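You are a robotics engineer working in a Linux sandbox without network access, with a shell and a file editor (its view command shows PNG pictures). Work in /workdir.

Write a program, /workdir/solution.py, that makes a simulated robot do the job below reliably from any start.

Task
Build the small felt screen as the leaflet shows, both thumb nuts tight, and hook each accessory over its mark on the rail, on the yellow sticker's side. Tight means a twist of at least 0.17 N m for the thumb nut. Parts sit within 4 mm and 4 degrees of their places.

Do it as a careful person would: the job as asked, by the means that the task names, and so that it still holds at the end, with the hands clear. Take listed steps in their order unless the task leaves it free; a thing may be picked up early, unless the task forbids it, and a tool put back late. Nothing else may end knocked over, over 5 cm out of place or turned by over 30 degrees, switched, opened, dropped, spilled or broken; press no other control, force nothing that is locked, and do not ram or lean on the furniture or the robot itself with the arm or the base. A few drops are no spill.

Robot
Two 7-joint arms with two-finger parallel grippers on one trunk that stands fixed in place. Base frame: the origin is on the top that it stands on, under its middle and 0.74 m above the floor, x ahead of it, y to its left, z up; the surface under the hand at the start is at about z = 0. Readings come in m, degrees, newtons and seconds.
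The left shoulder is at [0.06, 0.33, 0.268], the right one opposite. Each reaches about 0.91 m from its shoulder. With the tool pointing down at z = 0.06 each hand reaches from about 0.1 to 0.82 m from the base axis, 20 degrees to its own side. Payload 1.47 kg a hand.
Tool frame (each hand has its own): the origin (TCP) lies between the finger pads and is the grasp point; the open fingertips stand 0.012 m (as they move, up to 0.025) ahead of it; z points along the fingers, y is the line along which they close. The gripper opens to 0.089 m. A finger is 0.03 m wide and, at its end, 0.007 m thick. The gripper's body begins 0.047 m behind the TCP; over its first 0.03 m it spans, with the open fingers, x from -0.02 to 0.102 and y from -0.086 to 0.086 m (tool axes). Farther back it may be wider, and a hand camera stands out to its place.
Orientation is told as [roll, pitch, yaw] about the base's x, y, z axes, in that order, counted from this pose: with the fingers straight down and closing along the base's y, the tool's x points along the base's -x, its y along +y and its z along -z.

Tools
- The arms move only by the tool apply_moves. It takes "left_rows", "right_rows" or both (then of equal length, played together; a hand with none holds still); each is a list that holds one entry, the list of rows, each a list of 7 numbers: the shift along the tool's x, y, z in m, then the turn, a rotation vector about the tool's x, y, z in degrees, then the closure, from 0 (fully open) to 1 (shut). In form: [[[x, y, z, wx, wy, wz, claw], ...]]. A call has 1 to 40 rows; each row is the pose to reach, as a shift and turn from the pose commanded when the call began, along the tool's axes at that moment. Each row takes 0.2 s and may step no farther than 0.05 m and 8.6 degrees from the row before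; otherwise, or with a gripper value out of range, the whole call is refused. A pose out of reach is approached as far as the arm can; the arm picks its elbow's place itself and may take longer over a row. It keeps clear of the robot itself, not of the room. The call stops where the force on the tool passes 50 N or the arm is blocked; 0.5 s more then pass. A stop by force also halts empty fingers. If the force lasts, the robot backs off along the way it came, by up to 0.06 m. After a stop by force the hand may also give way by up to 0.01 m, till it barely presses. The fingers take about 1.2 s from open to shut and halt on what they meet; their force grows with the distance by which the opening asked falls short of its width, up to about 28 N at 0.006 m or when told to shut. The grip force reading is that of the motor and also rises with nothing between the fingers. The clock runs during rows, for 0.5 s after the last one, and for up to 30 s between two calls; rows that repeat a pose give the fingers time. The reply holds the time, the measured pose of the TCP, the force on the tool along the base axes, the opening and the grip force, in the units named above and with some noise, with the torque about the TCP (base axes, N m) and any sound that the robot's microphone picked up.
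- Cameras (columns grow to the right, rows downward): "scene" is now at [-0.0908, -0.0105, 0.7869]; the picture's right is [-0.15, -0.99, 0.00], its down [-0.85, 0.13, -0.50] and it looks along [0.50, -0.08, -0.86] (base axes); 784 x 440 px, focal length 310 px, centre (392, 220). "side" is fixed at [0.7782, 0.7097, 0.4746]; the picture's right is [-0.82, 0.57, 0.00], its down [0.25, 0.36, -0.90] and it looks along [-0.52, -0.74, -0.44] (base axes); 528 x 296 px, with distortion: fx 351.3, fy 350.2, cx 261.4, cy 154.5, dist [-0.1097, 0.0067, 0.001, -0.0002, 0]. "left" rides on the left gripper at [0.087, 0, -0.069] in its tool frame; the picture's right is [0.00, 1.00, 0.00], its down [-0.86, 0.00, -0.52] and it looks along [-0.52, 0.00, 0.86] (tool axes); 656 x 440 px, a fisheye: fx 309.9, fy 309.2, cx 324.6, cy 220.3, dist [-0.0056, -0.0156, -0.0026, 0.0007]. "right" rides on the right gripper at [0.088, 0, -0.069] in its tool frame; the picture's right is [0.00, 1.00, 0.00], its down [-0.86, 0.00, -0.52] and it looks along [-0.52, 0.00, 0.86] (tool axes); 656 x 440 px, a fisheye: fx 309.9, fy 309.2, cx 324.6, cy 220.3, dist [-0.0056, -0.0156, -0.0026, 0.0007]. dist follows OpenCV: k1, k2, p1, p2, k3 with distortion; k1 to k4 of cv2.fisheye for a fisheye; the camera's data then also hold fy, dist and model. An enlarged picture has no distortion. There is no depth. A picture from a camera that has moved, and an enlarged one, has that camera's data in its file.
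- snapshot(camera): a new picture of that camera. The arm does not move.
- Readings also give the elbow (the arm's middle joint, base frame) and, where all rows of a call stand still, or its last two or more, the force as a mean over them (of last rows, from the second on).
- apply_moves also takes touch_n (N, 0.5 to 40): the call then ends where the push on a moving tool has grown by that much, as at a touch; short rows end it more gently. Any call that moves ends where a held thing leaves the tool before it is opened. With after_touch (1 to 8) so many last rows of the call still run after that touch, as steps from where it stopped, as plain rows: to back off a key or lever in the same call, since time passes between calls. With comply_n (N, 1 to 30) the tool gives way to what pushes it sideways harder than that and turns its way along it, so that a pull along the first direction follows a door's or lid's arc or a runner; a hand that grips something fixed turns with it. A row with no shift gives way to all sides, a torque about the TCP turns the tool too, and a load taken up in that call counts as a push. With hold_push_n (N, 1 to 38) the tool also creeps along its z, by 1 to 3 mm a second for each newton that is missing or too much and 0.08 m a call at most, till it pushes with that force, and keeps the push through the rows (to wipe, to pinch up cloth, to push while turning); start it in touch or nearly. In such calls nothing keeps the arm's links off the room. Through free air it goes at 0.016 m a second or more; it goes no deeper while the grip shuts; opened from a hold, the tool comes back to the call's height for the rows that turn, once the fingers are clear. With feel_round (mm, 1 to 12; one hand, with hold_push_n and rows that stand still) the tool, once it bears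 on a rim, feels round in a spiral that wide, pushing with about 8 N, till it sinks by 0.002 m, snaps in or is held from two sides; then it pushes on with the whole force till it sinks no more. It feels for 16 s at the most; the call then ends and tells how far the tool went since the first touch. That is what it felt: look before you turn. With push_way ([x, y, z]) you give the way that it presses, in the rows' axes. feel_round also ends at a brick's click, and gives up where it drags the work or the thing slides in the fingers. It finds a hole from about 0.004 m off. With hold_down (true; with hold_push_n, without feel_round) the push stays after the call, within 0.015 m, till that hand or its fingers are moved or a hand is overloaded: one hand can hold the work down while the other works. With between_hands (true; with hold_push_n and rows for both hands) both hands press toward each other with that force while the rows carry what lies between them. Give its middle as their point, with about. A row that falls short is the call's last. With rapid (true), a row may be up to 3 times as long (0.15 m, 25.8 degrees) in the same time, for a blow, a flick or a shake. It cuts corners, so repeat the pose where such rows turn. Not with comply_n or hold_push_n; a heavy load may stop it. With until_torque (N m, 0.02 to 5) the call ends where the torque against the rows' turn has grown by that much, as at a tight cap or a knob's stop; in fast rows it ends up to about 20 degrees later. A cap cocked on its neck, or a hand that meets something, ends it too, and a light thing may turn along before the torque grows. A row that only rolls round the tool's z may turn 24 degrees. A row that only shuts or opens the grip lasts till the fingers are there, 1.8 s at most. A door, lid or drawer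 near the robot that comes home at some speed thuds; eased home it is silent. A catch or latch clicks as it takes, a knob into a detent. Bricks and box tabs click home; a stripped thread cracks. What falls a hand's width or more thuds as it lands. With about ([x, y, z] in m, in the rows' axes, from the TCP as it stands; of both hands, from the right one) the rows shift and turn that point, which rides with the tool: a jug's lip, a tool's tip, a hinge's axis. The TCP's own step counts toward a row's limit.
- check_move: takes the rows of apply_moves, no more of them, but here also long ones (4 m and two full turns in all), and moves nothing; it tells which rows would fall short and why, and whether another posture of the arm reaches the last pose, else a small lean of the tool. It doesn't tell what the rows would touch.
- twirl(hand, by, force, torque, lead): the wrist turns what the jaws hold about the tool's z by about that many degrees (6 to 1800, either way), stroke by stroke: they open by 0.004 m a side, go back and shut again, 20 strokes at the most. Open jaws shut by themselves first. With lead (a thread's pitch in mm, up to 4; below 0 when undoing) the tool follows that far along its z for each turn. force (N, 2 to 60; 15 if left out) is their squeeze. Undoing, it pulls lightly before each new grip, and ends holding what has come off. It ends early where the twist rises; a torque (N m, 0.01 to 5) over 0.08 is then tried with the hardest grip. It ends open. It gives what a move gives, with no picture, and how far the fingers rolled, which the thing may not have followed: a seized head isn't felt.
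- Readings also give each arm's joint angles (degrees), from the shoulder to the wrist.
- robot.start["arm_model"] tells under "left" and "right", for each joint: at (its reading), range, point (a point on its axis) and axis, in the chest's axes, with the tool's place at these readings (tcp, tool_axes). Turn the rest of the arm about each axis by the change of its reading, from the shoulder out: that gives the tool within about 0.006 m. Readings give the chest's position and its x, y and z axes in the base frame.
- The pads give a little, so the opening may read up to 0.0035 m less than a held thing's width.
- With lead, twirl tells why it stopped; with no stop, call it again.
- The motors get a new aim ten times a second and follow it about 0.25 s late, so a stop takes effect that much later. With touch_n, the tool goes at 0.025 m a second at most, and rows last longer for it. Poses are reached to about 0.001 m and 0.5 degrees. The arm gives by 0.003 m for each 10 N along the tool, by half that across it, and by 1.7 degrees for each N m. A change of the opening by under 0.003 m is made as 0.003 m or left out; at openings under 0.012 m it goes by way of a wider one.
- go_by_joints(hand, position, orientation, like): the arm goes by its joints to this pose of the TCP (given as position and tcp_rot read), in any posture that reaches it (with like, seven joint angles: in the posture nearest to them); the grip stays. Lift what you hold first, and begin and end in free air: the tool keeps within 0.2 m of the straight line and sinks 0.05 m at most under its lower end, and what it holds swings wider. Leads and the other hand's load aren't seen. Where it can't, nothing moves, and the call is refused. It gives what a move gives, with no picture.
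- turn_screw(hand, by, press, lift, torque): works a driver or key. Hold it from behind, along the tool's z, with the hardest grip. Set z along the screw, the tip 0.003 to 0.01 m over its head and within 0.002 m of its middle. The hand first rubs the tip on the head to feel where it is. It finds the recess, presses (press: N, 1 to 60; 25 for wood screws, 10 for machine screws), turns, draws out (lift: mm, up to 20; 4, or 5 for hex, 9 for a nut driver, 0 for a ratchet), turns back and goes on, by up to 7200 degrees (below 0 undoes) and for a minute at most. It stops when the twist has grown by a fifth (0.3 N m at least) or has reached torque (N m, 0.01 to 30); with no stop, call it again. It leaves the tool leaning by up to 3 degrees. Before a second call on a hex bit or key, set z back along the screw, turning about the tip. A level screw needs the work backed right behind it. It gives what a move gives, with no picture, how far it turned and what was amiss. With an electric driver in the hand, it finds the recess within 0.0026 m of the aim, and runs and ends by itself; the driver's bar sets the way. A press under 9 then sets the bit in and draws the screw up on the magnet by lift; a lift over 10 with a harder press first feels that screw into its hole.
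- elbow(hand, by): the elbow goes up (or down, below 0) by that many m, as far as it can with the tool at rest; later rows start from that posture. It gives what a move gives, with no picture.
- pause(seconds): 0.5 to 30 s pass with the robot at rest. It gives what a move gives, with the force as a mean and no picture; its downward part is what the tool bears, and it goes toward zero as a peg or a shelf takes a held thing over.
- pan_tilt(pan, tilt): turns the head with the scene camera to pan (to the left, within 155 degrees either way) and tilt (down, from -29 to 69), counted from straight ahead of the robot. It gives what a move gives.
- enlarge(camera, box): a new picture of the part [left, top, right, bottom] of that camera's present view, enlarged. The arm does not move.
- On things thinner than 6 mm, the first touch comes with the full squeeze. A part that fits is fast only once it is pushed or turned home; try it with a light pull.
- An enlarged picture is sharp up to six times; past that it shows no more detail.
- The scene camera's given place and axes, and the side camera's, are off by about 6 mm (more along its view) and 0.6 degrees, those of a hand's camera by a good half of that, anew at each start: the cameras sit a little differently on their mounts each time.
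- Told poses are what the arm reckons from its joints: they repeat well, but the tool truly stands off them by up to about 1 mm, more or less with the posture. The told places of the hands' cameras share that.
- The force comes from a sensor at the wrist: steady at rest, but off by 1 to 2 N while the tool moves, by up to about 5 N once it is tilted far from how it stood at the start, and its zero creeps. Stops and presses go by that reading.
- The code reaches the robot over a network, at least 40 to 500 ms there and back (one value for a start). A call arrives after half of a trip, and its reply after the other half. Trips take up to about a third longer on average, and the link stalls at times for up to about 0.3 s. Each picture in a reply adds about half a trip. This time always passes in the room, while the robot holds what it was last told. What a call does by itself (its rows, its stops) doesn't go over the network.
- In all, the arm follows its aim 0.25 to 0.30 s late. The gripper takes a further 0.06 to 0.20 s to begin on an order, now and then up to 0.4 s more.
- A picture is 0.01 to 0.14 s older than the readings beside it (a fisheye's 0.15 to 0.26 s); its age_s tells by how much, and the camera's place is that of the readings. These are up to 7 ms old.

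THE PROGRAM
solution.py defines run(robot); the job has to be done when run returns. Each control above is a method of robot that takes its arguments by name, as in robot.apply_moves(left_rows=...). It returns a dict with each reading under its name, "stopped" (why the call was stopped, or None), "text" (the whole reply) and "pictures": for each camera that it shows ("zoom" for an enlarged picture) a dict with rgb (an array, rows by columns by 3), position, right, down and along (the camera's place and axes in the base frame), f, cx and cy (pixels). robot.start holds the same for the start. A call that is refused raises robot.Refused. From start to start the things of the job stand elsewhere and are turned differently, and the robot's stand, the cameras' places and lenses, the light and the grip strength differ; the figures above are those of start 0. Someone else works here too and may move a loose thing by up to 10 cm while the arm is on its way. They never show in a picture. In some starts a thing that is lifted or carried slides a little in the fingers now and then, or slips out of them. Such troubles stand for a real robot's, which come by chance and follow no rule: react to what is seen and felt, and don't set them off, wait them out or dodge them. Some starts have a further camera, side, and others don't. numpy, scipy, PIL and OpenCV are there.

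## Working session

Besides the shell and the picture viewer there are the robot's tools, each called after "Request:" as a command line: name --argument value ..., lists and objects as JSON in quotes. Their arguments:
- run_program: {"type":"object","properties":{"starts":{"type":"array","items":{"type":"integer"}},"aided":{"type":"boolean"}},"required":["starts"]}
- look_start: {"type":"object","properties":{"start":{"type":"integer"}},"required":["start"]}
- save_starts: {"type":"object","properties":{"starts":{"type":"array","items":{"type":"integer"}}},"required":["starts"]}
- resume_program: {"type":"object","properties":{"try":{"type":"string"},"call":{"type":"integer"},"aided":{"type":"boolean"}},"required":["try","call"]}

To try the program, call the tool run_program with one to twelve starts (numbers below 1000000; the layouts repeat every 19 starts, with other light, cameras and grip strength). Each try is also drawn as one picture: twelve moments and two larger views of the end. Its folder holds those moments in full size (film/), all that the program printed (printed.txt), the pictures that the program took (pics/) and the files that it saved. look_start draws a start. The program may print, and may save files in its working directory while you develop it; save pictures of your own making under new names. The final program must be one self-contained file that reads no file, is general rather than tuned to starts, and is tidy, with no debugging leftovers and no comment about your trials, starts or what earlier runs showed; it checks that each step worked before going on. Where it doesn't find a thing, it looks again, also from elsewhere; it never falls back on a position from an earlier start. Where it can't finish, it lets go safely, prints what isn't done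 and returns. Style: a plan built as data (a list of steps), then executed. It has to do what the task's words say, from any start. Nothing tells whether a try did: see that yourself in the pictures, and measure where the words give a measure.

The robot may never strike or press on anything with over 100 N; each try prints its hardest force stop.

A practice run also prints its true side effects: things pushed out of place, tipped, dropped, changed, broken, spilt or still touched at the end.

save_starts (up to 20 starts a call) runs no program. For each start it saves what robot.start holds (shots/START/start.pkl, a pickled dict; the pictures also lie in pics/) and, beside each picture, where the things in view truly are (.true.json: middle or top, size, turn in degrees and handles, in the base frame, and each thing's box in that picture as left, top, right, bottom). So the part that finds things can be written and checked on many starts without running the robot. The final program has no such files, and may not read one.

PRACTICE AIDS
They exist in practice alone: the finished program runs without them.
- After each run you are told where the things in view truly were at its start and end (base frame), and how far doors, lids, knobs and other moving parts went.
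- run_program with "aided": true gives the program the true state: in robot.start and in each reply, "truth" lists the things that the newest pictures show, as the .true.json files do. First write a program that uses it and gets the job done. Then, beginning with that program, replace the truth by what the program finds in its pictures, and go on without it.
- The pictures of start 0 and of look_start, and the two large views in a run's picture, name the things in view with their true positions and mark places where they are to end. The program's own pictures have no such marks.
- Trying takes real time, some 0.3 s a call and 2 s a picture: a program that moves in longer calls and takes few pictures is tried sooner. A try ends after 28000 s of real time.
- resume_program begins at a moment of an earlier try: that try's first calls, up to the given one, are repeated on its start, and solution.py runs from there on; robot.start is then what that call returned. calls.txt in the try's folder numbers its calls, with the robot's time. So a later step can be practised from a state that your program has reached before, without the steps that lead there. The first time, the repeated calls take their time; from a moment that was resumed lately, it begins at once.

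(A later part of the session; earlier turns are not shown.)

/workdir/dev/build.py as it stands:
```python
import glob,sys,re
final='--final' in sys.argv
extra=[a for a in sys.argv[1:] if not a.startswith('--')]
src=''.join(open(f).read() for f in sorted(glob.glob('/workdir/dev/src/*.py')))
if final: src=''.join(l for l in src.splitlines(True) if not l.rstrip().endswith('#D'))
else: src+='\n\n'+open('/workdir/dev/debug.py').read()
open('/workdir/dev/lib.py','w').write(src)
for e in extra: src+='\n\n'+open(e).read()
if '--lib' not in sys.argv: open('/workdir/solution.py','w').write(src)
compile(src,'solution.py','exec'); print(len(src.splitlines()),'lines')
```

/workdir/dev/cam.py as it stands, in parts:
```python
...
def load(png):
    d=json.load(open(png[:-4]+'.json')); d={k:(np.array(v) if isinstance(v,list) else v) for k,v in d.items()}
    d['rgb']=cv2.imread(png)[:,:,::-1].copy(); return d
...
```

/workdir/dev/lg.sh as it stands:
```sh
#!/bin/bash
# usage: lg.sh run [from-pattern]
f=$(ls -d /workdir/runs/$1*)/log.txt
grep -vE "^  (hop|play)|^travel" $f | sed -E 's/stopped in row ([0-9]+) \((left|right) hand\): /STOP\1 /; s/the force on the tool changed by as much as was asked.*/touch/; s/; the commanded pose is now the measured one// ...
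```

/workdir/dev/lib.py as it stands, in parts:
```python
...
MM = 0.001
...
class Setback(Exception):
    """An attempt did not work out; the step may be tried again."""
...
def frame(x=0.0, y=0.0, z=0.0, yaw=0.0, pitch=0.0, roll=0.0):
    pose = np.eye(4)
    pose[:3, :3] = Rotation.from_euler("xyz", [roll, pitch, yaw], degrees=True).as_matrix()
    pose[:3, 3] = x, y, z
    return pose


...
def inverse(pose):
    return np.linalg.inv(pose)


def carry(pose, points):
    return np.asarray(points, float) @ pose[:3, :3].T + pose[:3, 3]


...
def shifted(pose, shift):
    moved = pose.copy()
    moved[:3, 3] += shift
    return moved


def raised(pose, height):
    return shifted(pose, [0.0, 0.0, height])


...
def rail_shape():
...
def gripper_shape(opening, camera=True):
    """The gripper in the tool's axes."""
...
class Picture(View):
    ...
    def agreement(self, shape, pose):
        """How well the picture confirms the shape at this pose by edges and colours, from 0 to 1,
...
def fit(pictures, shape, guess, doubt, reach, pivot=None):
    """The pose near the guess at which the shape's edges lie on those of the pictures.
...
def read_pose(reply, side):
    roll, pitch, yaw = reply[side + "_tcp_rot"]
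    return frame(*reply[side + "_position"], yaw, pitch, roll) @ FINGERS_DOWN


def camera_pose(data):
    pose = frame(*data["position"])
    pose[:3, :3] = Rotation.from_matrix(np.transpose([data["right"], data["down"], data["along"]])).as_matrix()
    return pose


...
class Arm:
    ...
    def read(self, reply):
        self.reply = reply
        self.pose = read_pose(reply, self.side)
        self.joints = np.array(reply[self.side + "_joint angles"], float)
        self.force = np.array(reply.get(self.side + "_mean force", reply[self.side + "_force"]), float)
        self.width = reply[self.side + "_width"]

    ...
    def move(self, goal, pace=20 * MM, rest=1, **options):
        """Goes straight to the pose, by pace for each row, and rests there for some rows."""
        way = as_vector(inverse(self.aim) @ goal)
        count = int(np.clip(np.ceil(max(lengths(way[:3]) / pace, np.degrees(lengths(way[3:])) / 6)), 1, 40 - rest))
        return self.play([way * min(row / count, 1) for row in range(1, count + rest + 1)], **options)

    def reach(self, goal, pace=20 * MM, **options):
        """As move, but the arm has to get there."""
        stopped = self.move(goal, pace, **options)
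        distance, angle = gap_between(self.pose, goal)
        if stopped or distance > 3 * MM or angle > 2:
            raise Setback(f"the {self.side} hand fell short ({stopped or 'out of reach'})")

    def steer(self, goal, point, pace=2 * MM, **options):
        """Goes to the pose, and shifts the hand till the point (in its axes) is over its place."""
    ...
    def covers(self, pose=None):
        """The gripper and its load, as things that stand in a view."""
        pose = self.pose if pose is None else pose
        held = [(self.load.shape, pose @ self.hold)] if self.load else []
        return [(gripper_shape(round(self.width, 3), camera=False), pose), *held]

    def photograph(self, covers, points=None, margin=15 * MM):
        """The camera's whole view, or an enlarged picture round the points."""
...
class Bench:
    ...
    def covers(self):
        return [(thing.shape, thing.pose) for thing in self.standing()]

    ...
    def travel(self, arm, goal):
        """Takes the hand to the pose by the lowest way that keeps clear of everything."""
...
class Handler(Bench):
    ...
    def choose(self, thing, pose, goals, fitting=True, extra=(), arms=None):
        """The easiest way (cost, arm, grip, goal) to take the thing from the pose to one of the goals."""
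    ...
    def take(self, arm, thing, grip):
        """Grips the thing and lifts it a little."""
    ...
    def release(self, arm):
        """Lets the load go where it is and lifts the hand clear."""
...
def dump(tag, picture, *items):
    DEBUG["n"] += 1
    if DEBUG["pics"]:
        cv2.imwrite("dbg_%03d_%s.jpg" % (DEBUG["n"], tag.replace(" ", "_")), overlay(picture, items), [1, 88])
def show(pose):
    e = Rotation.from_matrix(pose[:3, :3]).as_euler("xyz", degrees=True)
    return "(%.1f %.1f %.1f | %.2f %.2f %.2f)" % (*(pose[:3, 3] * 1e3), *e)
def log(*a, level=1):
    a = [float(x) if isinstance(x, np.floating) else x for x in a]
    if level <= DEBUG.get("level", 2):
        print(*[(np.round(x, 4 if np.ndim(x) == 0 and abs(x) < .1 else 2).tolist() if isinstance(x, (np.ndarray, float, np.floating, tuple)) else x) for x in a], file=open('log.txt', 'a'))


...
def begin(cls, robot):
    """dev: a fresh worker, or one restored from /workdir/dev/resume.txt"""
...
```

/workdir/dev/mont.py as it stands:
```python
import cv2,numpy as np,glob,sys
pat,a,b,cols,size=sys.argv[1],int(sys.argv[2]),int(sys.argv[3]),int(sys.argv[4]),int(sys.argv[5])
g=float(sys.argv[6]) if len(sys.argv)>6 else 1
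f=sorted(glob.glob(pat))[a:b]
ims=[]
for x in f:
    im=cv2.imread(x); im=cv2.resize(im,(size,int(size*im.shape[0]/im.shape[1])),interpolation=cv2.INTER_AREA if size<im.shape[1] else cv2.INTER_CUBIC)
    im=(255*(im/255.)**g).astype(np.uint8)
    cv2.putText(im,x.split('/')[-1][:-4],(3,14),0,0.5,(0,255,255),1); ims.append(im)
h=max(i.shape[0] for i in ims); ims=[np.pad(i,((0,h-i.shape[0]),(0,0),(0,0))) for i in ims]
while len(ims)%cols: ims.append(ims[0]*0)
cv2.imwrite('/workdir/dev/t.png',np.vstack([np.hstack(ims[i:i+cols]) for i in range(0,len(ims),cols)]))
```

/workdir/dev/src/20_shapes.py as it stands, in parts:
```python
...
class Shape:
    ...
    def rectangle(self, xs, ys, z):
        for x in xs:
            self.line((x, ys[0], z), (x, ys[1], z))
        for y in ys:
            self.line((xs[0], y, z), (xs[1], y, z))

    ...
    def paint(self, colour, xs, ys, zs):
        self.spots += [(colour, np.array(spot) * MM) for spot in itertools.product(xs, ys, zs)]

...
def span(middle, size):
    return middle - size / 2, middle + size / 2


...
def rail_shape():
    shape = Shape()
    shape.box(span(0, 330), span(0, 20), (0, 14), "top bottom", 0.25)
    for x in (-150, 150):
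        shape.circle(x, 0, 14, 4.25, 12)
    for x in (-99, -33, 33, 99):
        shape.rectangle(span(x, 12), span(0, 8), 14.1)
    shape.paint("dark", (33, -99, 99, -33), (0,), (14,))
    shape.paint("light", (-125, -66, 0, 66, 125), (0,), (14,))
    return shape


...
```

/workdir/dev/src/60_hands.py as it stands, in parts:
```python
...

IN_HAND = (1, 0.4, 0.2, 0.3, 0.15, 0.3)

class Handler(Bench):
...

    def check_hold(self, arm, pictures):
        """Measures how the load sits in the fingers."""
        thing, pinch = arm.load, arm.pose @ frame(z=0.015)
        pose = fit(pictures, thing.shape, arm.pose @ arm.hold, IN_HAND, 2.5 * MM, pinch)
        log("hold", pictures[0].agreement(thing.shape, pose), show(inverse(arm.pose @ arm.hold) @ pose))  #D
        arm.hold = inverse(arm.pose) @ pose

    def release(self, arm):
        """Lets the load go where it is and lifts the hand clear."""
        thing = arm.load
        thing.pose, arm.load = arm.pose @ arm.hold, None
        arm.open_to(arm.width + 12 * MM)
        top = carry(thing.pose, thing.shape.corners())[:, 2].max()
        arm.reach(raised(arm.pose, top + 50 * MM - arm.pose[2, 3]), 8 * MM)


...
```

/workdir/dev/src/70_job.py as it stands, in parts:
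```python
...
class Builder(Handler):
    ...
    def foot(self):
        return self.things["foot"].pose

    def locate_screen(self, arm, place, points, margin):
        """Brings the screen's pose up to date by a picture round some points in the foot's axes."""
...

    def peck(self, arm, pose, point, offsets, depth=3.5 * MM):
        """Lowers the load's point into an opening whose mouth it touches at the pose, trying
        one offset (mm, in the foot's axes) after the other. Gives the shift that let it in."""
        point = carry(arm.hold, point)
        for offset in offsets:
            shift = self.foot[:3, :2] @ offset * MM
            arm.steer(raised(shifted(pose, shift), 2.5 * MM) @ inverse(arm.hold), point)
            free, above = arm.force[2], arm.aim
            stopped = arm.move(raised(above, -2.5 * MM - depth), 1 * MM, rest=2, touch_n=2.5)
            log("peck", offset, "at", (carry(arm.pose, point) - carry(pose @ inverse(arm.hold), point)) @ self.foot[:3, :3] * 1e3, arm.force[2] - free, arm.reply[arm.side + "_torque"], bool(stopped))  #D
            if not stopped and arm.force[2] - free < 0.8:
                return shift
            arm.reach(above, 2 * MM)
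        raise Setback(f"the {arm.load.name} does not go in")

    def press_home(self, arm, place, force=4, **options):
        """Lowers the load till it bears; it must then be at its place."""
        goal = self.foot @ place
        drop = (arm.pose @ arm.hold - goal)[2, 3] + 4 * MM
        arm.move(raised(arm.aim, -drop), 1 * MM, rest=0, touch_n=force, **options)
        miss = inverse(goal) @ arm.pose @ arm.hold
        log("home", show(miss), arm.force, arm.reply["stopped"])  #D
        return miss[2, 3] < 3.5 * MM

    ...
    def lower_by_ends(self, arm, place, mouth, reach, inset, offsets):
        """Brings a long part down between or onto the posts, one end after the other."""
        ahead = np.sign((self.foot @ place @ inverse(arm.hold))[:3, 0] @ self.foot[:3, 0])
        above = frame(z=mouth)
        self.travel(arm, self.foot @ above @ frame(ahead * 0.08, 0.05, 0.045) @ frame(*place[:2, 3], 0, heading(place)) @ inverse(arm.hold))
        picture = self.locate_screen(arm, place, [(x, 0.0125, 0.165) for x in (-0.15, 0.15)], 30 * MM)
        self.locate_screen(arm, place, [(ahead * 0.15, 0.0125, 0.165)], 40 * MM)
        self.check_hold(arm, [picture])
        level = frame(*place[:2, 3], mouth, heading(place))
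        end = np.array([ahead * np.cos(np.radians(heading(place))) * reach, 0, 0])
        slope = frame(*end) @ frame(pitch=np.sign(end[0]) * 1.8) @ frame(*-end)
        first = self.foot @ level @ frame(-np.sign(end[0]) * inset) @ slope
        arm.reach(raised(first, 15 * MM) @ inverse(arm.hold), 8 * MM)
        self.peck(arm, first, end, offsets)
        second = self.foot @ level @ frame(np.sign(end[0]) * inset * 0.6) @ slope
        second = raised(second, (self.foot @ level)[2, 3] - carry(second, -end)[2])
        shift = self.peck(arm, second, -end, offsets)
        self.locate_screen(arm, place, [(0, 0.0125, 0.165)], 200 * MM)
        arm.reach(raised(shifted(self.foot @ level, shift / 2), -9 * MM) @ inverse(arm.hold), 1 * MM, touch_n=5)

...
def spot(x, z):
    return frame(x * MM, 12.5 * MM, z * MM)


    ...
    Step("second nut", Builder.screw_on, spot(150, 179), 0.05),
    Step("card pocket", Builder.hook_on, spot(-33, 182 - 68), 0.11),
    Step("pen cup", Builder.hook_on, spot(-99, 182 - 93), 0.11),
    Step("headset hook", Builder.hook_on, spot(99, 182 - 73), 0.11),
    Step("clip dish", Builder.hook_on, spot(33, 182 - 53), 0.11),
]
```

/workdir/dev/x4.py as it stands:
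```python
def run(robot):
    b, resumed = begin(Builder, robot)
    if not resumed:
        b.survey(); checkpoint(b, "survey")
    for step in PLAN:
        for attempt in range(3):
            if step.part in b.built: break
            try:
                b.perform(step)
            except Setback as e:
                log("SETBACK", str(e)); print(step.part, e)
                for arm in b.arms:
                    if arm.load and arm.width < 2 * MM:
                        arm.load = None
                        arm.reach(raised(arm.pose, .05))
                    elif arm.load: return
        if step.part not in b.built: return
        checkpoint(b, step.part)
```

View /workdir/dev/t.png

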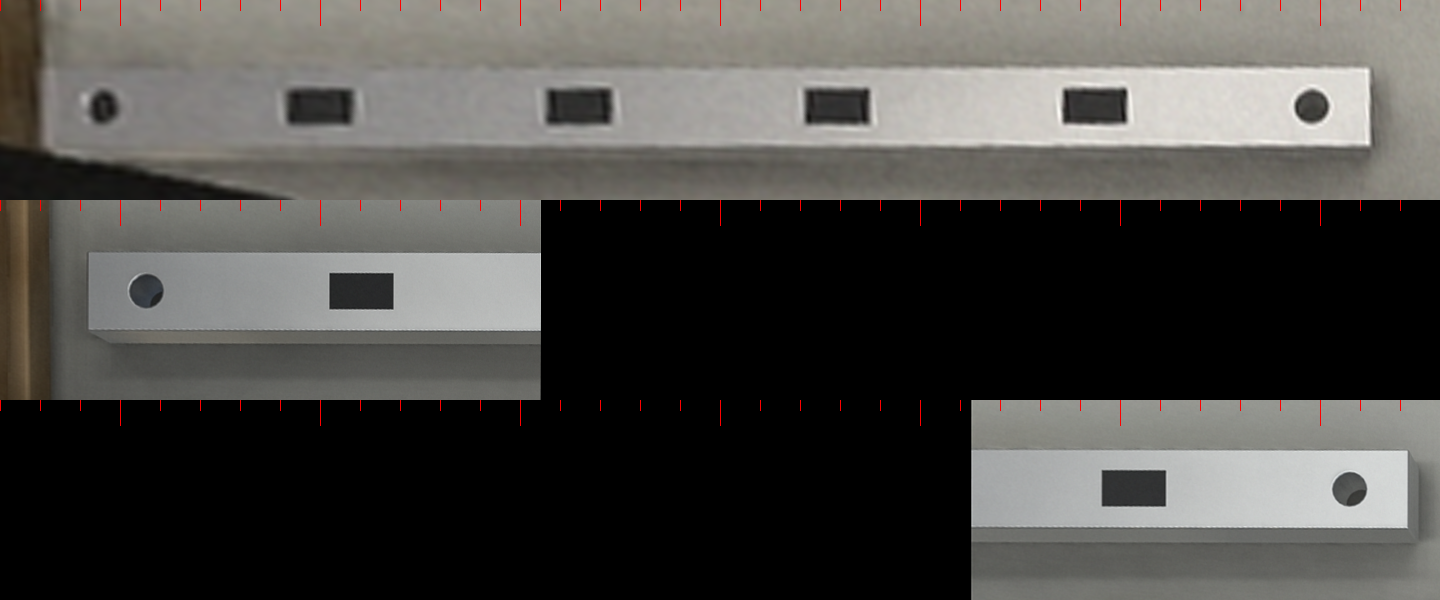

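```bash
cd /workdir && python3 - <<'EOF'
p='dev/src/20_shapes.py'; s=open(p).read()
s=s.replace('''    for x in (-99, -33, 33, 99):
        shape.rectangle(span(x, 12), span(0, 8), 14.1)
    shape.paint("dark", (33, -99, 99, -33), (0,), (14,))
    shape.paint("light", (-125, -66, 0, 66, 125), (0,), (14,))''','''    for x in (-96, -32, 32, 96):
        shape.rectangle(span(x, 16), span(0, 9), 14.1)
    shape.paint("dark", (32, -96, 96, -32), (0,), (14,))
    shape.paint("light", (-125, -64, 0, 64, 125), (0,), (14,))''')
open(p,'w').write(s)
p='dev/src/70_job.py'; s=open(p).read()
s=s.replace("spot(-33,","spot(-32,").replace("spot(33,","spot(32,").replace("spot(-99,","spot(-96,").replace("spot(99,","spot(96,")
open(p,'w').write(s)
EOF
cat > dev/x5.py <<'EOF'
def run(robot):
    b, resumed = begin(Builder, robot)
    th = b.things["rail"]; arm = b.arms[0]
    goals = [b.foot @ spot(0, 165) @ frame(yaw=turn) for turn in th.turns]
    cost, arm, grip, goal = b.choose(th, th.pose, goals)
    def chk(tag):
        p = arm.photograph([])
        pose = arm.pose @ arm.hold
        best = max(((p.agreement(th.shape, q)[0], k, q) for k, dz in enumerate((0, -.002, -.004, -.006)) for q in [fit([p], th.shape, raised(pose, dz), (3, .6, 3, .6, 3, .6), 2.5 * MM, arm.pose @ frame(z=.015))]))
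        log(tag, "t", arm.reply["t"], best[0], show(inverse(pose) @ best[2]), arm.width, arm.force, arm.reply["right_grasp_force"])
    for rep in range(3):
        try:
            b.take(arm, th, grip)
        except Setback as e:
            log("SETBACK", str(e)); arm.load = None; arm.reach(raised(arm.pose, .05)); continue
        low = raised(arm.pose, -.04)
        chk("lifted")
        for k in range(2):
            arm.read(b.robot.pause(seconds=10)); chk("paused")
        arm.reach(raised(arm.pose, .2)); chk("raised")
        b.travel(arm, raised(goal @ inverse(arm.hold), .06)); chk("travelled")
        b.travel(arm, raised(low, .04)); chk("back")
        arm.move(raised(low, -.003), 1 * MM, rest=0, touch_n=4); log("down", show(inverse(low) @ arm.pose))
        b.release(arm); th.pose[2, 3] = 0
EOF
python3 dev/build.py dev/x5.py
```

```text
1501 lines
```

Request:
resume_program --try "014_start0" --call 225

```text
start 0: the program ran to its end; ended at 639 s after 119 calls; force stops 0; side effects: none; picture: runs/017_start0/film.png
truly, at the start (base frame, m): screen foot middle [0.315, -0.002, 0.016], turned -94.0 degrees; grooved post middle [0.405, -0.431, 0.101], turned -70.0 degrees; grooved post middle [0.47, -0.407, 0.101], turned -70.0 degrees; grey felt panel middle [0.376, -0.324, 0.045], turned 0.0 degrees; blue felt panel middle [0.376, -0.276, 0.045], turned 0.0 degrees; top rail middle [0.411, -0.08, 0.007], turned -89.0 degrees; pen cup middle [0.554, 0.354, 0.047], turned 100.0 degrees; card pocket middle [0.16, 0.014, 0.034], turned 38.0 degrees; clip dish middle [0.216, 0.302, 0.027], turned -62.0 degrees; headset hook middle [0.507, 0.272, 0.037], turned -69.0 degrees; thumb nut middle [0.167, 0.129, 0.011], turned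 93.0 degrees; thumb nut middle [0.331, 0.391, 0.011], turned 13.0 degrees; leaflet middle [0.592, -0.033, 0.133], turned -88.0 degrees; panel holder middle [0.376, -0.3, 0.014], turned -90.0 degrees; post holder middle [0.437, -0.419, 0.014], turned -70.0 degrees
truly, at the end (base frame, m): screen foot middle [0.315, -0.002, 0.016], turned -94.0 degrees; grooved post middle [0.316, -0.153, 0.099], turned 86.0 degrees; grooved post middle [0.339, 0.147, 0.099], turned -94.0 degrees; grey felt panel middle [0.327, -0.003, 0.065], turned -94.0 degrees; blue felt panel middle [0.327, -0.004, 0.131], turned -95.0 degrees; top rail middle [0.413, -0.081, 0.007], turned -89.0 degrees; pen cup middle [0.554, 0.354, 0.047], turned 100.0 degrees; card pocket middle [0.16, 0.014, 0.034], turned 38.0 degrees; clip dish middle [0.216, 0.302, 0.027], turned -62.0 degrees; headset hook middle [0.507, 0.272, 0.037], turned -69.0 degrees; thumb nut middle [0.167, 0.129, 0.011], turned 93.0 degrees; thumb nut middle [0.331, 0.391, 0.011], turned 13.0 degrees; leaflet middle [0.592, -0.033, 0.133], turned -88.0 degrees; panel holder middle [0.376, -0.3, 0.014], turned -90.0 degrees; post holder middle [0.437, -0.419, 0.014], turned -70.0 degrees
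```

```bash
cd /workdir && dev/lg.sh 017
```

```text
match 0.97 (410.7 -79.4 0.4 | -0.00 -0.07 90.60) moved (0.0 -0.9 -0.5 | 0.01 -0.04 -0.39)
last look [1.0,0.38] (-0.1 -0.4 0.5 | 0.00 0.03 0.31)
gripped rail 0.02 [-0.27,0.4,0.08]
lifted t 443.4 0.88 (0.1 -0.1 -0.3 | 0.03 0.26 0.21) 0.02 [0.0,0.4,-2.1] 27.9
paused t 454.3 0.88 (0.1 -0.1 -0.3 | 0.05 0.25 0.23) 0.02 [-0.03,0.22,-2.02] 27.7
paused t 465.3 0.89 (0.1 -0.1 -0.3 | 0.04 0.26 0.24) 0.02 [-0.03,0.26,-2.05] 27.6
raised t 468.4 0.89 (0.1 -0.1 -0.3 | -0.00 0.25 0.26) 0.02 [0.0,0.3,-1.9] 28.2
back t 475.5 0.91 (0.1 -0.1 -0.3 | 0.01 0.30 0.25) 0.02 [0.0,0.4,-2.0] 28.3
down (-0.5 -0.4 -0.4 | 0.10 -0.10 0.10)
match 0.96 (412.0 -80.9 0.3 | 0.01 -0.07 90.81) moved (0.1 -0.6 0.3 | 0.01 -0.13 0.00)
last look [1.0,0.4] (0.3 -0.4 0.7 | -0.00 0.05 0.25)
gripped rail 0.02 [-0.14,0.25,0.09]
lifted t 517.8 0.89 (-0.5 -0.2 -0.3 | 0.04 0.27 0.09) 0.02 [-0.1,0.5,-2.0] 27.8
paused t 528.7 0.89 (-0.5 -0.2 -0.3 | 0.03 0.25 0.10) 0.02 [-0.11,0.36,-2.01] 27.9
paused t 539.7 0.89 (-0.5 -0.2 -0.3 | 0.03 0.26 0.10) 0.02 [-0.11,0.31,-1.99] 27.6
raised t 543.0 0.9 (-0.5 -0.2 -0.4 | 0.03 0.24 0.12) 0.02 [0.0,0.2,-1.7] 27.9
back t 551.4 0.89 (-0.5 -0.2 -0.3 | 0.03 0.25 0.11) 0.02 [-0.1,0.0,-1.6] 27.5
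down (-0.1 0.2 0.5 | 0.10 0.10 0.00)
match 0.98 (412.3 -80.3 0.4 | 0.02 -0.19 91.04) moved (0.0 -0.3 0.4 | 0.01 -0.06 -0.03)
last look [1.0,0.4] (0.2 -0.2 0.6 | 0.00 0.07 0.14)
gripped rail 0.02 [-0.38,0.07,0.13]
lifted t 593.0 0.92 (-0.2 -0.1 -0.3 | 0.06 0.31 0.08) 0.02 [0.1,0.2,-2.1] 28.0
paused t 603.9 0.91 (-0.2 -0.1 -0.4 | 0.08 0.33 0.09) 0.02 [0.09,0.15,-2.06] 27.9
paused t 614.8 0.92 (-0.2 -0.1 -0.4 | 0.00 0.32 0.10) 0.02 [0.15,0.12,-2.07] 28.2
raised t 618.0 0.9 (-0.2 -0.1 -0.4 | 0.05 0.32 0.10) 0.02 [0.4,0.0,-2.0] 27.9
back t 626.3 0.91 (-0.2 -0.1 -0.3 | 0.02 0.27 0.10) 0.02 [0.0,0.4,-1.9] 27.7
down (-0.1 0.4 -0.8 | -0.30 -0.10 0.10)
```

```bash
cd /workdir && grep travelled runs/017_start0/log.txt; cat > dev/t6.py <<'EOF'
import sys; sys.path.insert(0,'/workdir/dev')
from cam import load
import pickle,glob
from lib import *
for run in ('015','016'):
    st=pickle.load(open(f'runs/{run}_start0/ck_held_rail.pkl','rb'))
    lens=st['start']; nominal=inverse(read_pose(lens,'right'))@camera_pose(lens['pictures']['right'])
    mount=st['arms'][0]['mount']; hold=st['arms'][0]['hold']; sh=rail_shape()
    for f in sorted(glob.glob(f'runs/{run}_start0/pics/*.png'))[-4:]:
        c=load(f)
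        p=Picture(c,camera_pose(c)@inverse(nominal)@mount)
        tool=camera_pose(c)@inverse(nominal); p.covers=[(gripper_shape(.02,False),tool)]
        pose=tool@hold
        best = max(((p.agreement(sh, q), k, q) for k, dz in enumerate((0, -.002, -.004, -.006)) for q in [fit([p], sh, raised(pose, dz), (3, .6, 3, .6, 3, .6), 2.5 * MM, tool @ frame(z=.015))]))
        print(f,np.round(best[0],2),show(inverse(pose)@best[2]))
EOF
python3 dev/t6.py; sed -n '250,262p' runs/016_start0/calls.txt | tr '\n' ';'
```

```text
travelled t 471.2 0.89 (0.1 -0.1 -0.3 | 0.07 0.21 0.26) 0.02 [0.1, 0.3, -2.0] 28.1
travelled t 545.7 0.92 (-0.4 -0.2 -0.3 | 0.08 0.24 0.11) 0.02 [0.0, 0.3, -2.0] 28.3
travelled t 620.6 0.87 (-0.2 -0.1 -0.3 | 0.09 0.29 0.11) 0.02 [0.4, 0.0, -1.9] 27.8
runs/015_start0/pics/286_zoom.png [0.09 0.31] (0.0 1.1 -9.4 | 0.11 0.73 0.09)
runs/015_start0/pics/297_zoom.png [0.97 0.56] (-0.3 -0.3 -0.5 | 0.07 0.11 0.23)
runs/015_start0/pics/298_zoom.png [1.   0.05] (0.4 0.1 -5.1 | 0.02 -1.20 0.07)
runs/015_start0/pics/312_zoom.png [0.98 0.55] (-0.6 -0.2 -1.6 | 0.04 2.33 0.23)
runs/016_start0/pics/287_zoom.png [0.03 0.28] (-0.8 0.5 -7.4 | 0.04 0.28 0.01)
runs/016_start0/pics/298_zoom.png [0.98 0.62] (-1.1 -0.3 -5.1 | -0.01 0.17 0.08)
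runs/016_start0/pics/299_zoom.png [1.   0.06] (-0.1 -0.1 -6.5 | -0.01 0.38 0.02)
runs/016_start0/pics/306_zoom.png [0.98 0.62] (-1.0 -0.2 -5.1 | 0.02 0.16 0.05)
250 442.8 s apply_moves;251 445.5 s apply_moves;252 447.1 s go_by_joints;253 448.3 s go_by_joints;254 449.4 s apply_moves;255 450.9 s go_by_joints;256 452.0 s apply_moves;257 452.1 s enlarge;258 452.5 s enlarge;259 456.2 s apply_moves;260 458.5 s apply_moves;261 460.7 s apply_moves;262 462.0 s apply_moves;
```

```bash
cd /workdir
python3 - <<'EOF'
p='dev/src/60_hands.py'; s=open(p).read()
a=s.index('    def check_hold'); b=s.index('    def release')
s=s[:a]+'''    def check_hold(self, arm, pictures):
        """Measures how the load sits in the fingers; it may have slid down or swung in them."""
        thing, held, pinch = arm.load, arm.pose @ arm.hold, arm.pose @ frame(z=0.015)
        trials = [(held, HELD_FAST, 0.08), *((raised(held, -drop * MM), HELD_LOOSE, 0) for drop in (0, 3, 6, 10))]
        fits = [(fit(pictures, thing.shape, start, doubt, 2.5 * MM, pinch), favour) for start, doubt, favour in trials]
        ratings = [np.mean([picture.agreement(thing.shape, pose)[0] for picture in pictures]) + favour
                   for pose, favour in fits]
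        pose = fits[np.argmax(ratings)][0]
        log("hold", np.array(ratings), show(inverse(held) @ pose), "loose", show(inverse(held) @ fits[1][0]))  #D
        for picture in pictures: dump("hold", picture, (thing.shape, pose))  #D
        arm.hold = inverse(arm.pose) @ pose

'''+s[b:]
s=s.replace('IN_HAND = (1, 0.4, 0.2, 0.3, 0.15, 0.3)','HELD_FAST = (1, 0.4, 0.2, 0.3, 0.15, 0.3)\nHELD_LOOSE = (2, 0.6, 3, 0.6, 3, 0.6)')
open(p,'w').write(s)
p='dev/src/70_job.py'; s=open(p).read()
a=s.index('    def peck'); b=s.index('    def press_home')
s=s[:a]+'''    def peck(self, arm, pose, point, offsets):
        """Lowers the load's point into an opening whose mouth it touches at the pose, trying
        one offset (mm, in the foot's axes) after the other. Gives the shift that let it in."""
        point = carry(arm.hold, point)
        for offset in offsets:
            shift = self.foot[:3, :2] @ offset * MM
            arm.steer(raised(shifted(pose, shift), 2.5 * MM) @ inverse(arm.hold), point, rest=3)
            free, above = arm.force[2], arm.aim
            for step in range(1, 7):
                arm.move(raised(above, -1.1 * MM * step), rest=3)
                if arm.force[2] - free > 0.6:
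                    break
            log("peck", offset, "at", (carry(arm.pose, point) - carry(pose @ inverse(arm.hold), point)) @ self.foot[:3, :3] * 1e3, arm.force[2] - free, arm.reply[arm.side + "_torque"])  #D
            if arm.force[2] - free <= 0.6:
                return shift
            arm.reach(above, 2 * MM)
        raise Setback(f"the {arm.load.name} does not go in")

'''+s[b:]
s=s.replace('''        self.locate_screen(arm, place, [(0, 0.0125, 0.165)], 200 * MM)
''','')
s=s.replace('''        self.check_hold(arm, [picture])
        level''','''        self.check_hold(arm, [arm.photograph(self.covers())])
        level''')
s=s.replace('''        picture = self.locate_screen(arm, place, [(x, 0.0125, 0.165) for''','''        self.locate_screen(arm, place, [(x, 0.0125, 0.165) for''')
open(p,'w').write(s)
EOF
python3 dev/build.py dev/x4.py
```

```text
1503 lines
```

Request:
resume_program --try "014_start0" --call 225

```text
start 0: the program ran to its end; ended at 1066 s after 231 calls; force stops 0; side effects: none; picture: runs/018_start0/film.png
truly, at the start (base frame, m): screen foot middle [0.315, -0.002, 0.016], turned -94.0 degrees; grooved post middle [0.405, -0.431, 0.101], turned -70.0 degrees; grooved post middle [0.47, -0.407, 0.101], turned -70.0 degrees; grey felt panel middle [0.376, -0.324, 0.045], turned 0.0 degrees; blue felt panel middle [0.376, -0.276, 0.045], turned 0.0 degrees; top rail middle [0.411, -0.08, 0.007], turned -89.0 degrees; pen cup middle [0.554, 0.354, 0.047], turned 100.0 degrees; card pocket middle [0.16, 0.014, 0.034], turned 38.0 degrees; clip dish middle [0.216, 0.302, 0.027], turned -62.0 degrees; headset hook middle [0.507, 0.272, 0.037], turned -69.0 degrees; thumb nut middle [0.167, 0.129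, 0.011], turned 93.0 degrees; thumb nut middle [0.331, 0.391, 0.011], turned 13.0 degrees; leaflet middle [0.592, -0.033, 0.133], turned -88.0 degrees; panel holder middle [0.376, -0.3, 0.014], turned -90.0 degrees; post holder middle [0.437, -0.419, 0.014], turned -70.0 degrees
truly, at the end (base frame, m): screen foot middle [0.315, -0.002, 0.016], turned -94.0 degrees; grooved post middle [0.316, -0.153, 0.099], turned 85.0 degrees; grooved post middle [0.338, 0.146, 0.099], turned -95.0 degrees; grey felt panel middle [0.327, -0.003, 0.065], turned -94.0 degrees; blue felt panel middle [0.327, -0.003, 0.131], turned -94.0 degrees; top rail middle [0.328, -0.002, 0.172], turned -94.0 degrees; pen cup middle [0.317, 0.093, 0.135], turned -94.0 degrees; card pocket middle [0.316, 0.029, 0.148], turned -94.0 degrees; clip dish middle [0.216, 0.302, 0.027], turned -62.0 degrees; headset hook middle [0.298, -0.095, 0.145], turned -94.0 degrees; thumb nut middle [0.339, 0.146, 0.19], turned -48.0 degrees; thumb nut middle [0.316, -0.153, 0.19], turned 32.0 degrees; leaflet middle [0.592, -0.033, 0.133], turned -88.0 degrees
clip dish the right arm cannot go there (it found no way there; nothing moved)
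clip dish the right arm cannot go there (it found no way there; nothing moved)
clip dish the right arm cannot go there (it found no way there; nothing moved)
```

```bash
cd /workdir && dev/lg.sh 018 CHOICE 420
```

```text
CHOICE rail 0.5 right (0.0 0.0 27.2 | 180.00 0.00 -0.00)
match 0.95 (410.9 -79.5 0.2 | -0.00 -0.02 90.54) moved (-0.1 -1.1 -0.7 | 0.01 0.01 -0.46)
last look [1.0,0.38] (0.0 0.1 0.5 | -0.00 0.02 0.33)
gripped rail 0.02 [-0.22,0.21,0.14]
CHECKPOINT held rail call 254
screen [0.63,0.5] (-0.5 -0.8 0.0 | 0.13 0.03 0.18) z 0.0516
screen [0.84,0.36] (0.2 -0.3 -0.2 | 0.05 0.02 0.20) z -0.11
hold [1.0299999713897705,0.9300000071525574,0.9300000071525574,0.47999998927116394,0.4300000071525574] (0.4 -0.1 -0.1 | 0.00 0.05 0.30) loose (0.3 -0.2 -0.2 | 0.01 0.11 0.32)
peck [0,0] at [0.41,0.41,-4.12] -0.03 [0.0,-0.03,-0.01]
peck [0,0] at [-0.23,-0.23,-3.75] 0.01 [-0.03,-0.02,-0.02]
home (-0.5 -0.4 1.1 | -0.29 0.02 0.16) [-0.1,0.3,-1.7] STOP17 touch
screen [0.56,0.88] (-0.4 -0.2 1.0 | 0.12 -0.12 0.00) z 0.85
CHECKPOINT rail call 281
CHOICE first nut 0.0 right (0.0 0.0 36.1 | 180.00 0.00 -150.00)
match 0.83 (167.3 129.2 -0.5 | -0.00 0.01 -12.00) moved (2.3 0.4 -0.1 | -0.00 0.00 0.00)
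last look [0.54,1.0] (-0.0 0.1 0.4 | -0.01 -0.01 0.00)
gripped first nut 0.0244 [-0.07,0.21,0.17]
CHECKPOINT held first nut call 297
screen [0.67,0.37] (-0.4 0.2 -0.7 | 0.15 0.03 -0.07) z 0.12
hold [0.12999999523162842,0.05000000074505806,0.03999999910593033,0.019999999552965164,0.019999999552965164] (-0.3 0.2 0.0 | 0.07 0.04 0.00) loose (0.3 0.6 -1.1 | -0.08 0.30 0.00)
screen [0.84,0.33] (0.4 0.5 0.5 | -0.08 0.03 0.03) z 0.64
hold [0.14000000059604645,0.05999999865889549,0.05999999865889549,0.009999999776482582,0.009999999776482582] (-0.1 0.0 0.1 | -0.01 -0.01 0.00) loose (-0.4 -0.2 0.6 | -0.02 -0.05 0.00)
home (-0.6 -0.6 5.5 | 0.13 0.32 -0.16) [-0.4,0.6,0.6] STOP10 touch
screen [0.62,0.32] (0.2 -0.1 -0.4 | 0.11 -0.02 -0.03) z 0.21
CHECKPOINT nut on call 304
,tilt: [-8.6,59.7]
fingers rolled: 1090.0
strokes: 7 (-0.8 0.1 3.4 | 0.62 -0.40 169.56) [0.04,0.36,-0.06] 0.036
screen [0.24,0.2] (-1.0 -0.4 0.0 | 0.02 0.01 0.06) z 0.25
,tilt: [-8.6,59.7]
fingers rolled: 890.0
strokes: 6 (0.4 -0.5 2.3 | 0.50 -0.58 179.30) [0.14,0.14,-0.12] 0.0368
screen [0.38,0.09] (0.2 0.5 -0.2 | -0.02 0.06 0.01) z 0.0203
,tilt: [-8.6,59.7]
fingers rolled: 213.0
strokes: 4
stopped: the twist at the wrist rose to the torque asked for (0.3 0.2 2.4 | -0.29 1.23 17.29) [0.26,0.16,0.0] 0.036
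screen [0.68,0.33] (0.5 -0.5 -0.3 | 0.06 -0.09 -0.11) z -0.24
screen [0.63,0.44] (-0.4 -0.1 -0.0 | 0.01 -0.05 0.06) z -0.25
CHECKPOINT first nut call 313
CHOICE second nut 0.65 left (0.0 0.0 36.1 | -180.00 0.00 -120.00)
match 0.95 (331.3 391.7 -0.7 | 0.00 0.01 -12.00) moved (2.3 1.8 0.2 | -0.00 0.00 0.00)
last look [0.94,1.0] (-0.3 -0.3 0.5 | 0.00 0.00 -0.00)
gripped second nut 0.0244 [-0.01,-0.22,-0.1]
CHECKPOINT held second nut call 334
screen [0.71,0.38] (-1.1 1.8 -0.2 | 0.16 -0.10 -0.30) z 0.37
hold [0.17000000178813934,0.07999999821186066,0.05000000074505806,0.03999999910593033,0.03999999910593033] (0.3 0.1 0.0 | -0.02 -0.01 0.00) loose (-0.0 -0.5 0.9 | -0.00 -0.09 0.00)
screen [0.7,0.28] (-0.3 -0.1 0.7 | -0.09 0.06 -0.06) z 1.02
hold [0.1599999964237213,0.07999999821186066,0.07999999821186066,0.029999999329447746,0.029999999329447746] (0.0 -0.0 0.1 | 0.03 0.05 0.00) loose (-0.4 -0.7 1.2 | 0.31 0.06 0.00)
home (0.1 -0.4 4.7 | 0.17 0.18 0.41) [0.3,-0.3,0.2] STOP10 touch
screen [0.61,0.28] (0.3 -0.1 -0.2 | 0.05 -0.07 -0.02) z 0.81
CHECKPOINT nut on call 343
,tilt: [-8.6,59.7]
fingers rolled: 1030.0
strokes: 7 (-1.4 -0.2 1.9 | -0.30 -0.26 -130.17) [-0.09,-0.05,-0.66] 0.036
screen [0.58,0.12] (-0.3 -0.7 -0.2 | 0.06 0.02 -0.02) z 0.62
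,tilt: [-8.6,59.7]
fingers rolled: 930.0
strokes: 6 (0.4 1.4 0.5 | 0.51 0.80 -159.95) [0.16,0.12,-0.35] 0.0368
screen [0.43,0.13] (0.3 -0.0 0.0 | -0.01 0.03 -0.17) z 0.65
,tilt: [-8.6,59.7]
fingers rolled: 207.0
strokes: 4
stopped: the twist at the wrist rose to the torque asked for (-0.5 -0.1 0.1 | -0.72 0.68 28.51) [-0.05,0.22,-0.54] 0.036
screen [0.79,0.26] (0.2 1.0 -0.8 | -0.06 0.05 0.15) z -0.17
screen [0.64,0.3] (-0.2 -0.6 0.1 | -0.00 -0.05 -0.02) z -0.0519
CHECKPOINT second nut call 352
CHOICE card pocket 1.33 left (0.0 0.0 80.0 | 180.00 0.00 -0.00)
match 0.88 (149.5 25.7 -0.1 | -0.01 0.01 38.22) moved (1.5 -0.7 0.2 | -0.01 0.01 2.36)
last look [0.84,1.0] (-0.4 -0.1 0.1 | 0.01 0.00 -0.23)
gripped card pocket 0.0268 [-0.02,0.35,-0.11]
CHECKPOINT held card pocket call 369
screen [0.45,0.39] (-0.6 -0.5 0.8 | -0.13 -0.05 0.09) z 0.74
hold [0.7099999785423279,0.6399999856948853,0.6800000071525574,0.6899999976158142,0.2800000011920929] (0.3 0.1 -0.0 | -0.15 -0.01 0.00) loose (0.5 0.0 -0.3 | -0.22 -0.29 0.04)
screen [0.64,0.39] (-0.1 -0.0 -0.3 | 0.05 0.04 0.15) z 0.4
hold [0.7200000286102295,0.75,0.6200000047683716,0.3700000047683716,0.18000000715255737] (1.7 -0.3 -0.6 | -0.12 -1.64 0.41) loose (1.7 -0.3 -0.6 | -0.12 -1.64 0.41)
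against [-0.5,0.07,-0.79]
screen [0.7,0.46] (0.2 0.1 -0.0 | -0.20 -0.02 0.00) z 0.38
home (0.5 1.3 -0.4 | 0.53 -0.10 -0.27) [-0.2,0.7,0.4] STOP23 touch
screen [0.49,0.56] (0.3 0.6 0.6 | -0.00 -0.02 -0.08) z 0.97
CHECKPOINT card pocket call 381
CHOICE pen cup 1.33 left (0.0 0.0 105.0 | 180.00 0.00 -0.00)
match 0.77 (533.9 349.7 -0.6 | 0.01 0.02 100.40) moved (-0.5 -4.5 0.0 | 0.00 0.00 2.84)
last look [0.62,1.0] (-0.4 0.5 0.1 | 0.03 0.01 -0.03)
gripped pen cup 0.0268 [0.08,0.06,0.11]
CHECKPOINT held pen cup call 399
screen [0.4,0.27] (-0.1 -0.3 -0.5 | 0.14 -0.04 0.10) z 0.36
hold [0.7300000190734863,0.6399999856948853,0.6399999856948853,0.5600000023841858,0.3199999928474426] (-0.1 -0.0 0.0 | -0.22 -0.02 0.29) loose (0.5 0.0 -0.2 | -0.18 -0.44 0.44)
screen [0.29,0.19] (-0.3 0.1 0.2 | 0.04 0.03 0.08) z 0.51
hold [0.6499999761581421,0.6299999952316284,0.6299999952316284,0.2199999988079071,0.12999999523162842] (0.0 -0.0 -0.0 | -0.07 -0.02 0.12) loose (1.4 0.1 -0.9 | 0.04 -1.15 0.25)
against [-0.1,0.21,-0.81]
screen [0.45,0.24] (0.4 0.2 -0.3 | 0.04 0.07 -0.03) z 0.26
home (-0.6 0.9 -0.9 | -0.18 -0.01 -0.18) [-0.6,0.1,0.2] STOP23 touch
screen [0.43,0.4] (-0.3 0.1 -0.7 | 0.01 -0.05 -0.00) z -0.44
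CHECKPOINT pen cup call 411
CHOICE headset hook 1.33 left (0.0 0.0 85.0 | 180.00 0.00 180.00)
match 0.75 (529.4 280.8 0.3 | -0.07 0.05 -70.18) moved (0.2 1.2 0.5 | -0.01 0.02 -1.73)
last look [0.73,1.0] (0.5 -0.3 -0.3 | -0.08 -0.07 0.52)
gripped headset hook 0.0268 [0.03,0.05,-0.14]
CHECKPOINT held headset hook call 428
screen [0.49,0.4] (-0.1 -0.7 1.2 | -0.08 -0.10 -0.17) z 0.9
hold [1.0,0.8999999761581421,0.6499999761581421,0.49000000953674316,0.4099999964237213] (0.4 -0.3 -0.1 | -0.03 0.03 0.17) loose (1.1 -0.6 -1.6 | -0.32 0.58 0.34)
screen [0.49,0.28] (-0.3 -0.4 0.1 | 0.01 0.01 -0.33) z 0.95
hold [0.9300000071525574,0.8600000143051147,0.8500000238418579,0.49000000953674316,0.23999999463558197] (-0.1 -0.4 0.0 | -0.26 0.04 0.06) loose (-0.4 -0.4 0.1 | -0.35 0.32 0.25)
against [-0.7,0.22,-0.47]
screen [0.62,0.29] (-0.2 0.2 0.0 | -0.02 0.08 -0.09) z 0.99
home (0.0 0.3 -1.0 | -0.18 -0.09 0.21) [-0.1,0.2,0.4] STOP22 touch
screen [0.44,0.45] (0.2 -0.0 -0.5 | 0.05 0.02 0.04) z 0.52
CHECKPOINT headset hook call 441
CHOICE clip dish 1.33 right (0.0 0.0 65.0 | 180.00 0.00 180.00)
SETBACK the right arm cannot go there (it found no way there; nothing moved)
CHOICE clip dish 1.33 right (0.0 0.0 65.0 | 180.00 0.00 180.00)
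SETBACK the right arm cannot go there (it found no way there; nothing moved)
CHOICE clip dish 1.33 right (0.0 0.0 65.0 | 180.00 0.00 180.00)
SETBACK the right arm cannot go there (it found no way there; nothing moved)
```

View /workdir/runs/018_start0/film.png

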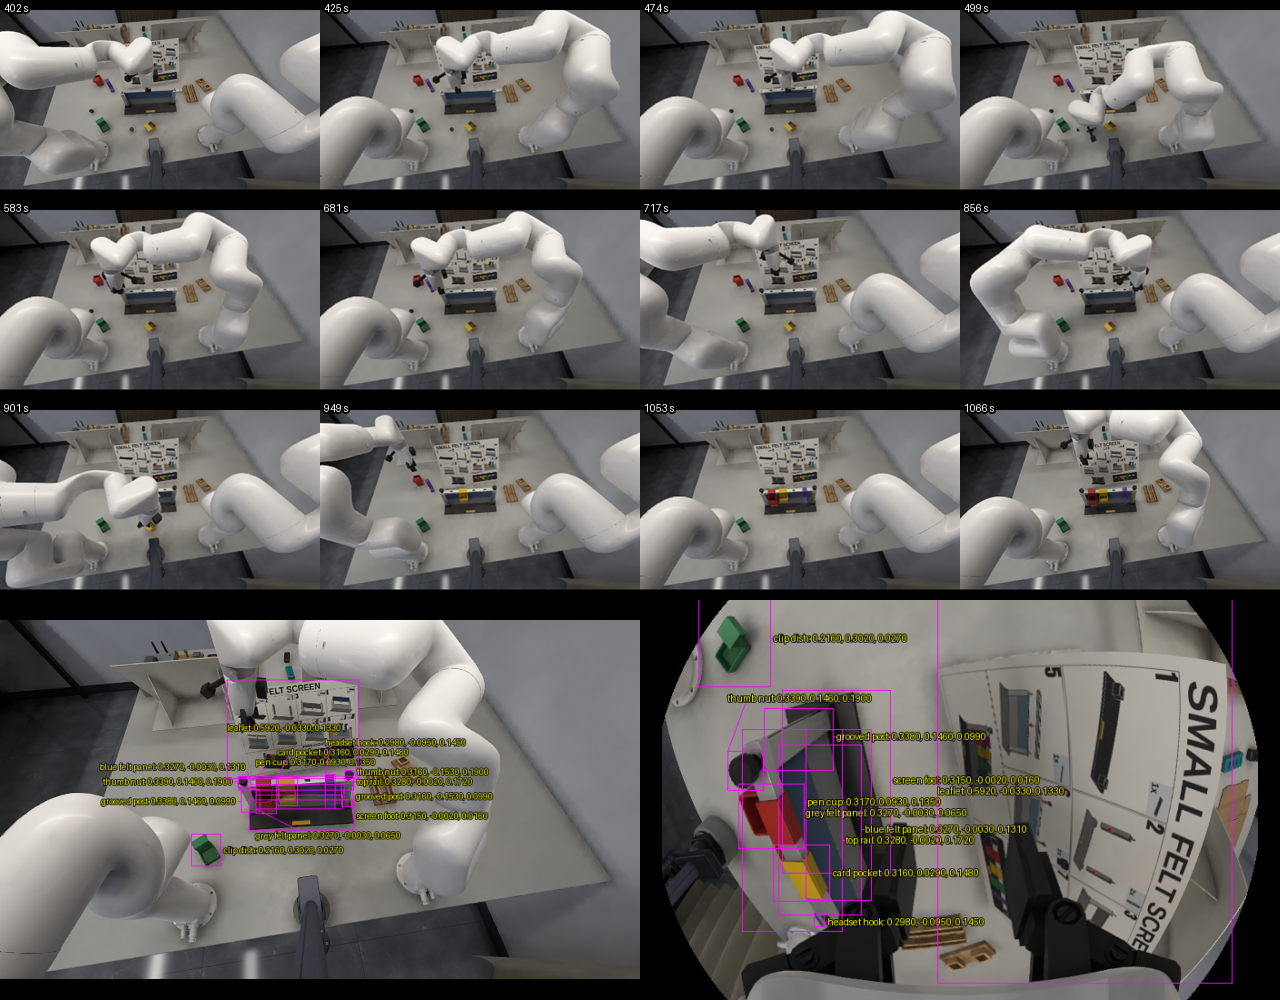

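```bash
cd /workdir && ls runs/018_start0 | grep dbg | tr '\n' ' '; tail -12 runs/018_start0/log.txt | cut -c1-200; python3 dev/mont.py 'runs/018_start0/dbg_01[0-8]*' 0 9 3 440
```

```text
dbg_001_match.jpg dbg_002_match.jpg dbg_003_last_look.jpg dbg_004_screen.jpg dbg_005_screen.jpg dbg_006_hold.jpg dbg_007_screen.jpg dbg_008_match.jpg dbg_009_last_look.jpg dbg_010_screen.jpg dbg_011_hold.jpg dbg_012_screen.jpg dbg_013_hold.jpg dbg_014_screen.jpg dbg_015_screen.jpg dbg_016_screen.jpg dbg_017_screen.jpg dbg_018_screen.jpg dbg_019_match.jpg dbg_020_last_look.jpg dbg_021_screen.jpg dbg_022_hold.jpg dbg_023_screen.jpg dbg_024_hold.jpg dbg_025_screen.jpg dbg_026_screen.jpg dbg_027_screen.jpg dbg_028_screen.jpg dbg_029_screen.jpg dbg_030_match.jpg dbg_031_last_look.jpg dbg_032_screen.jpg dbg_033_hold.jpg dbg_034_screen.jpg dbg_035_hold.jpg dbg_036_screen.jpg dbg_037_screen.jpg dbg_038_match.jpg dbg_039_last_look.jpg dbg_040_screen.jpg dbg_041_hold.jpg dbg_042_screen.jpg dbg_043_hold.jpg dbg_044_screen.jpg dbg_045_screen.jpg dbg_046_match.jpg dbg_047_last_look.jpg dbg_048_screen.jpg dbg_049_hold.jpg dbg_050_screen.jpg dbg_051_hold.jpg dbg_052_screen.jpg dbg_053_screen.jpg   hop right [-11.1, -4.67, -1.02, 102.32, -0.89, 69.04, -17.11] [-0.7, -0.23, 0.62, 0.38, 0.19, -0.14, -0.39] 
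  hop right [17.24, 9.0, -0.68, 90.69, -0.59, 71.45, -26.12] [-0.24, -0.1, 0.38, 0.11, -0.21, 0.15, 0.12] 
  hop right [45.59, 22.66, -0.34, 79.05, -0.29, 73.87, -35.13] [-1.79, -0.26, 2.04, 0.45, -0.71, -0.37, 0.13] 
SETBACK the right arm cannot go there (it found no way there; nothing moved)
CHOICE clip dish 1.33 right (0.0 0.0 65.0 | 180.00 0.00 180.00)
  play right 3  (488.3 100.8 284.3 | 177.10 -3.60 80.70) [0.17, 0.12, -0.31] 0.04 
travel right (238.1 288.0 165.6 | 180.00 0.00 118.10) gap 0.0246 here 0.0911
SETBACK the right arm cannot go there (it found no way there; nothing moved)
CHOICE clip dish 1.33 right (0.0 0.0 65.0 | 180.00 0.00 180.00)
  play right 3  (488.1 100.9 284.4 | 177.10 -3.60 80.70) [0.31, 0.14, -0.28] 0.04 
travel right (238.1 288.0 165.6 | 180.00 0.00 118.10) gap 0.0246 here 0.0924
SETBACK the right arm cannot go there (it found no way there; nothing moved)
```

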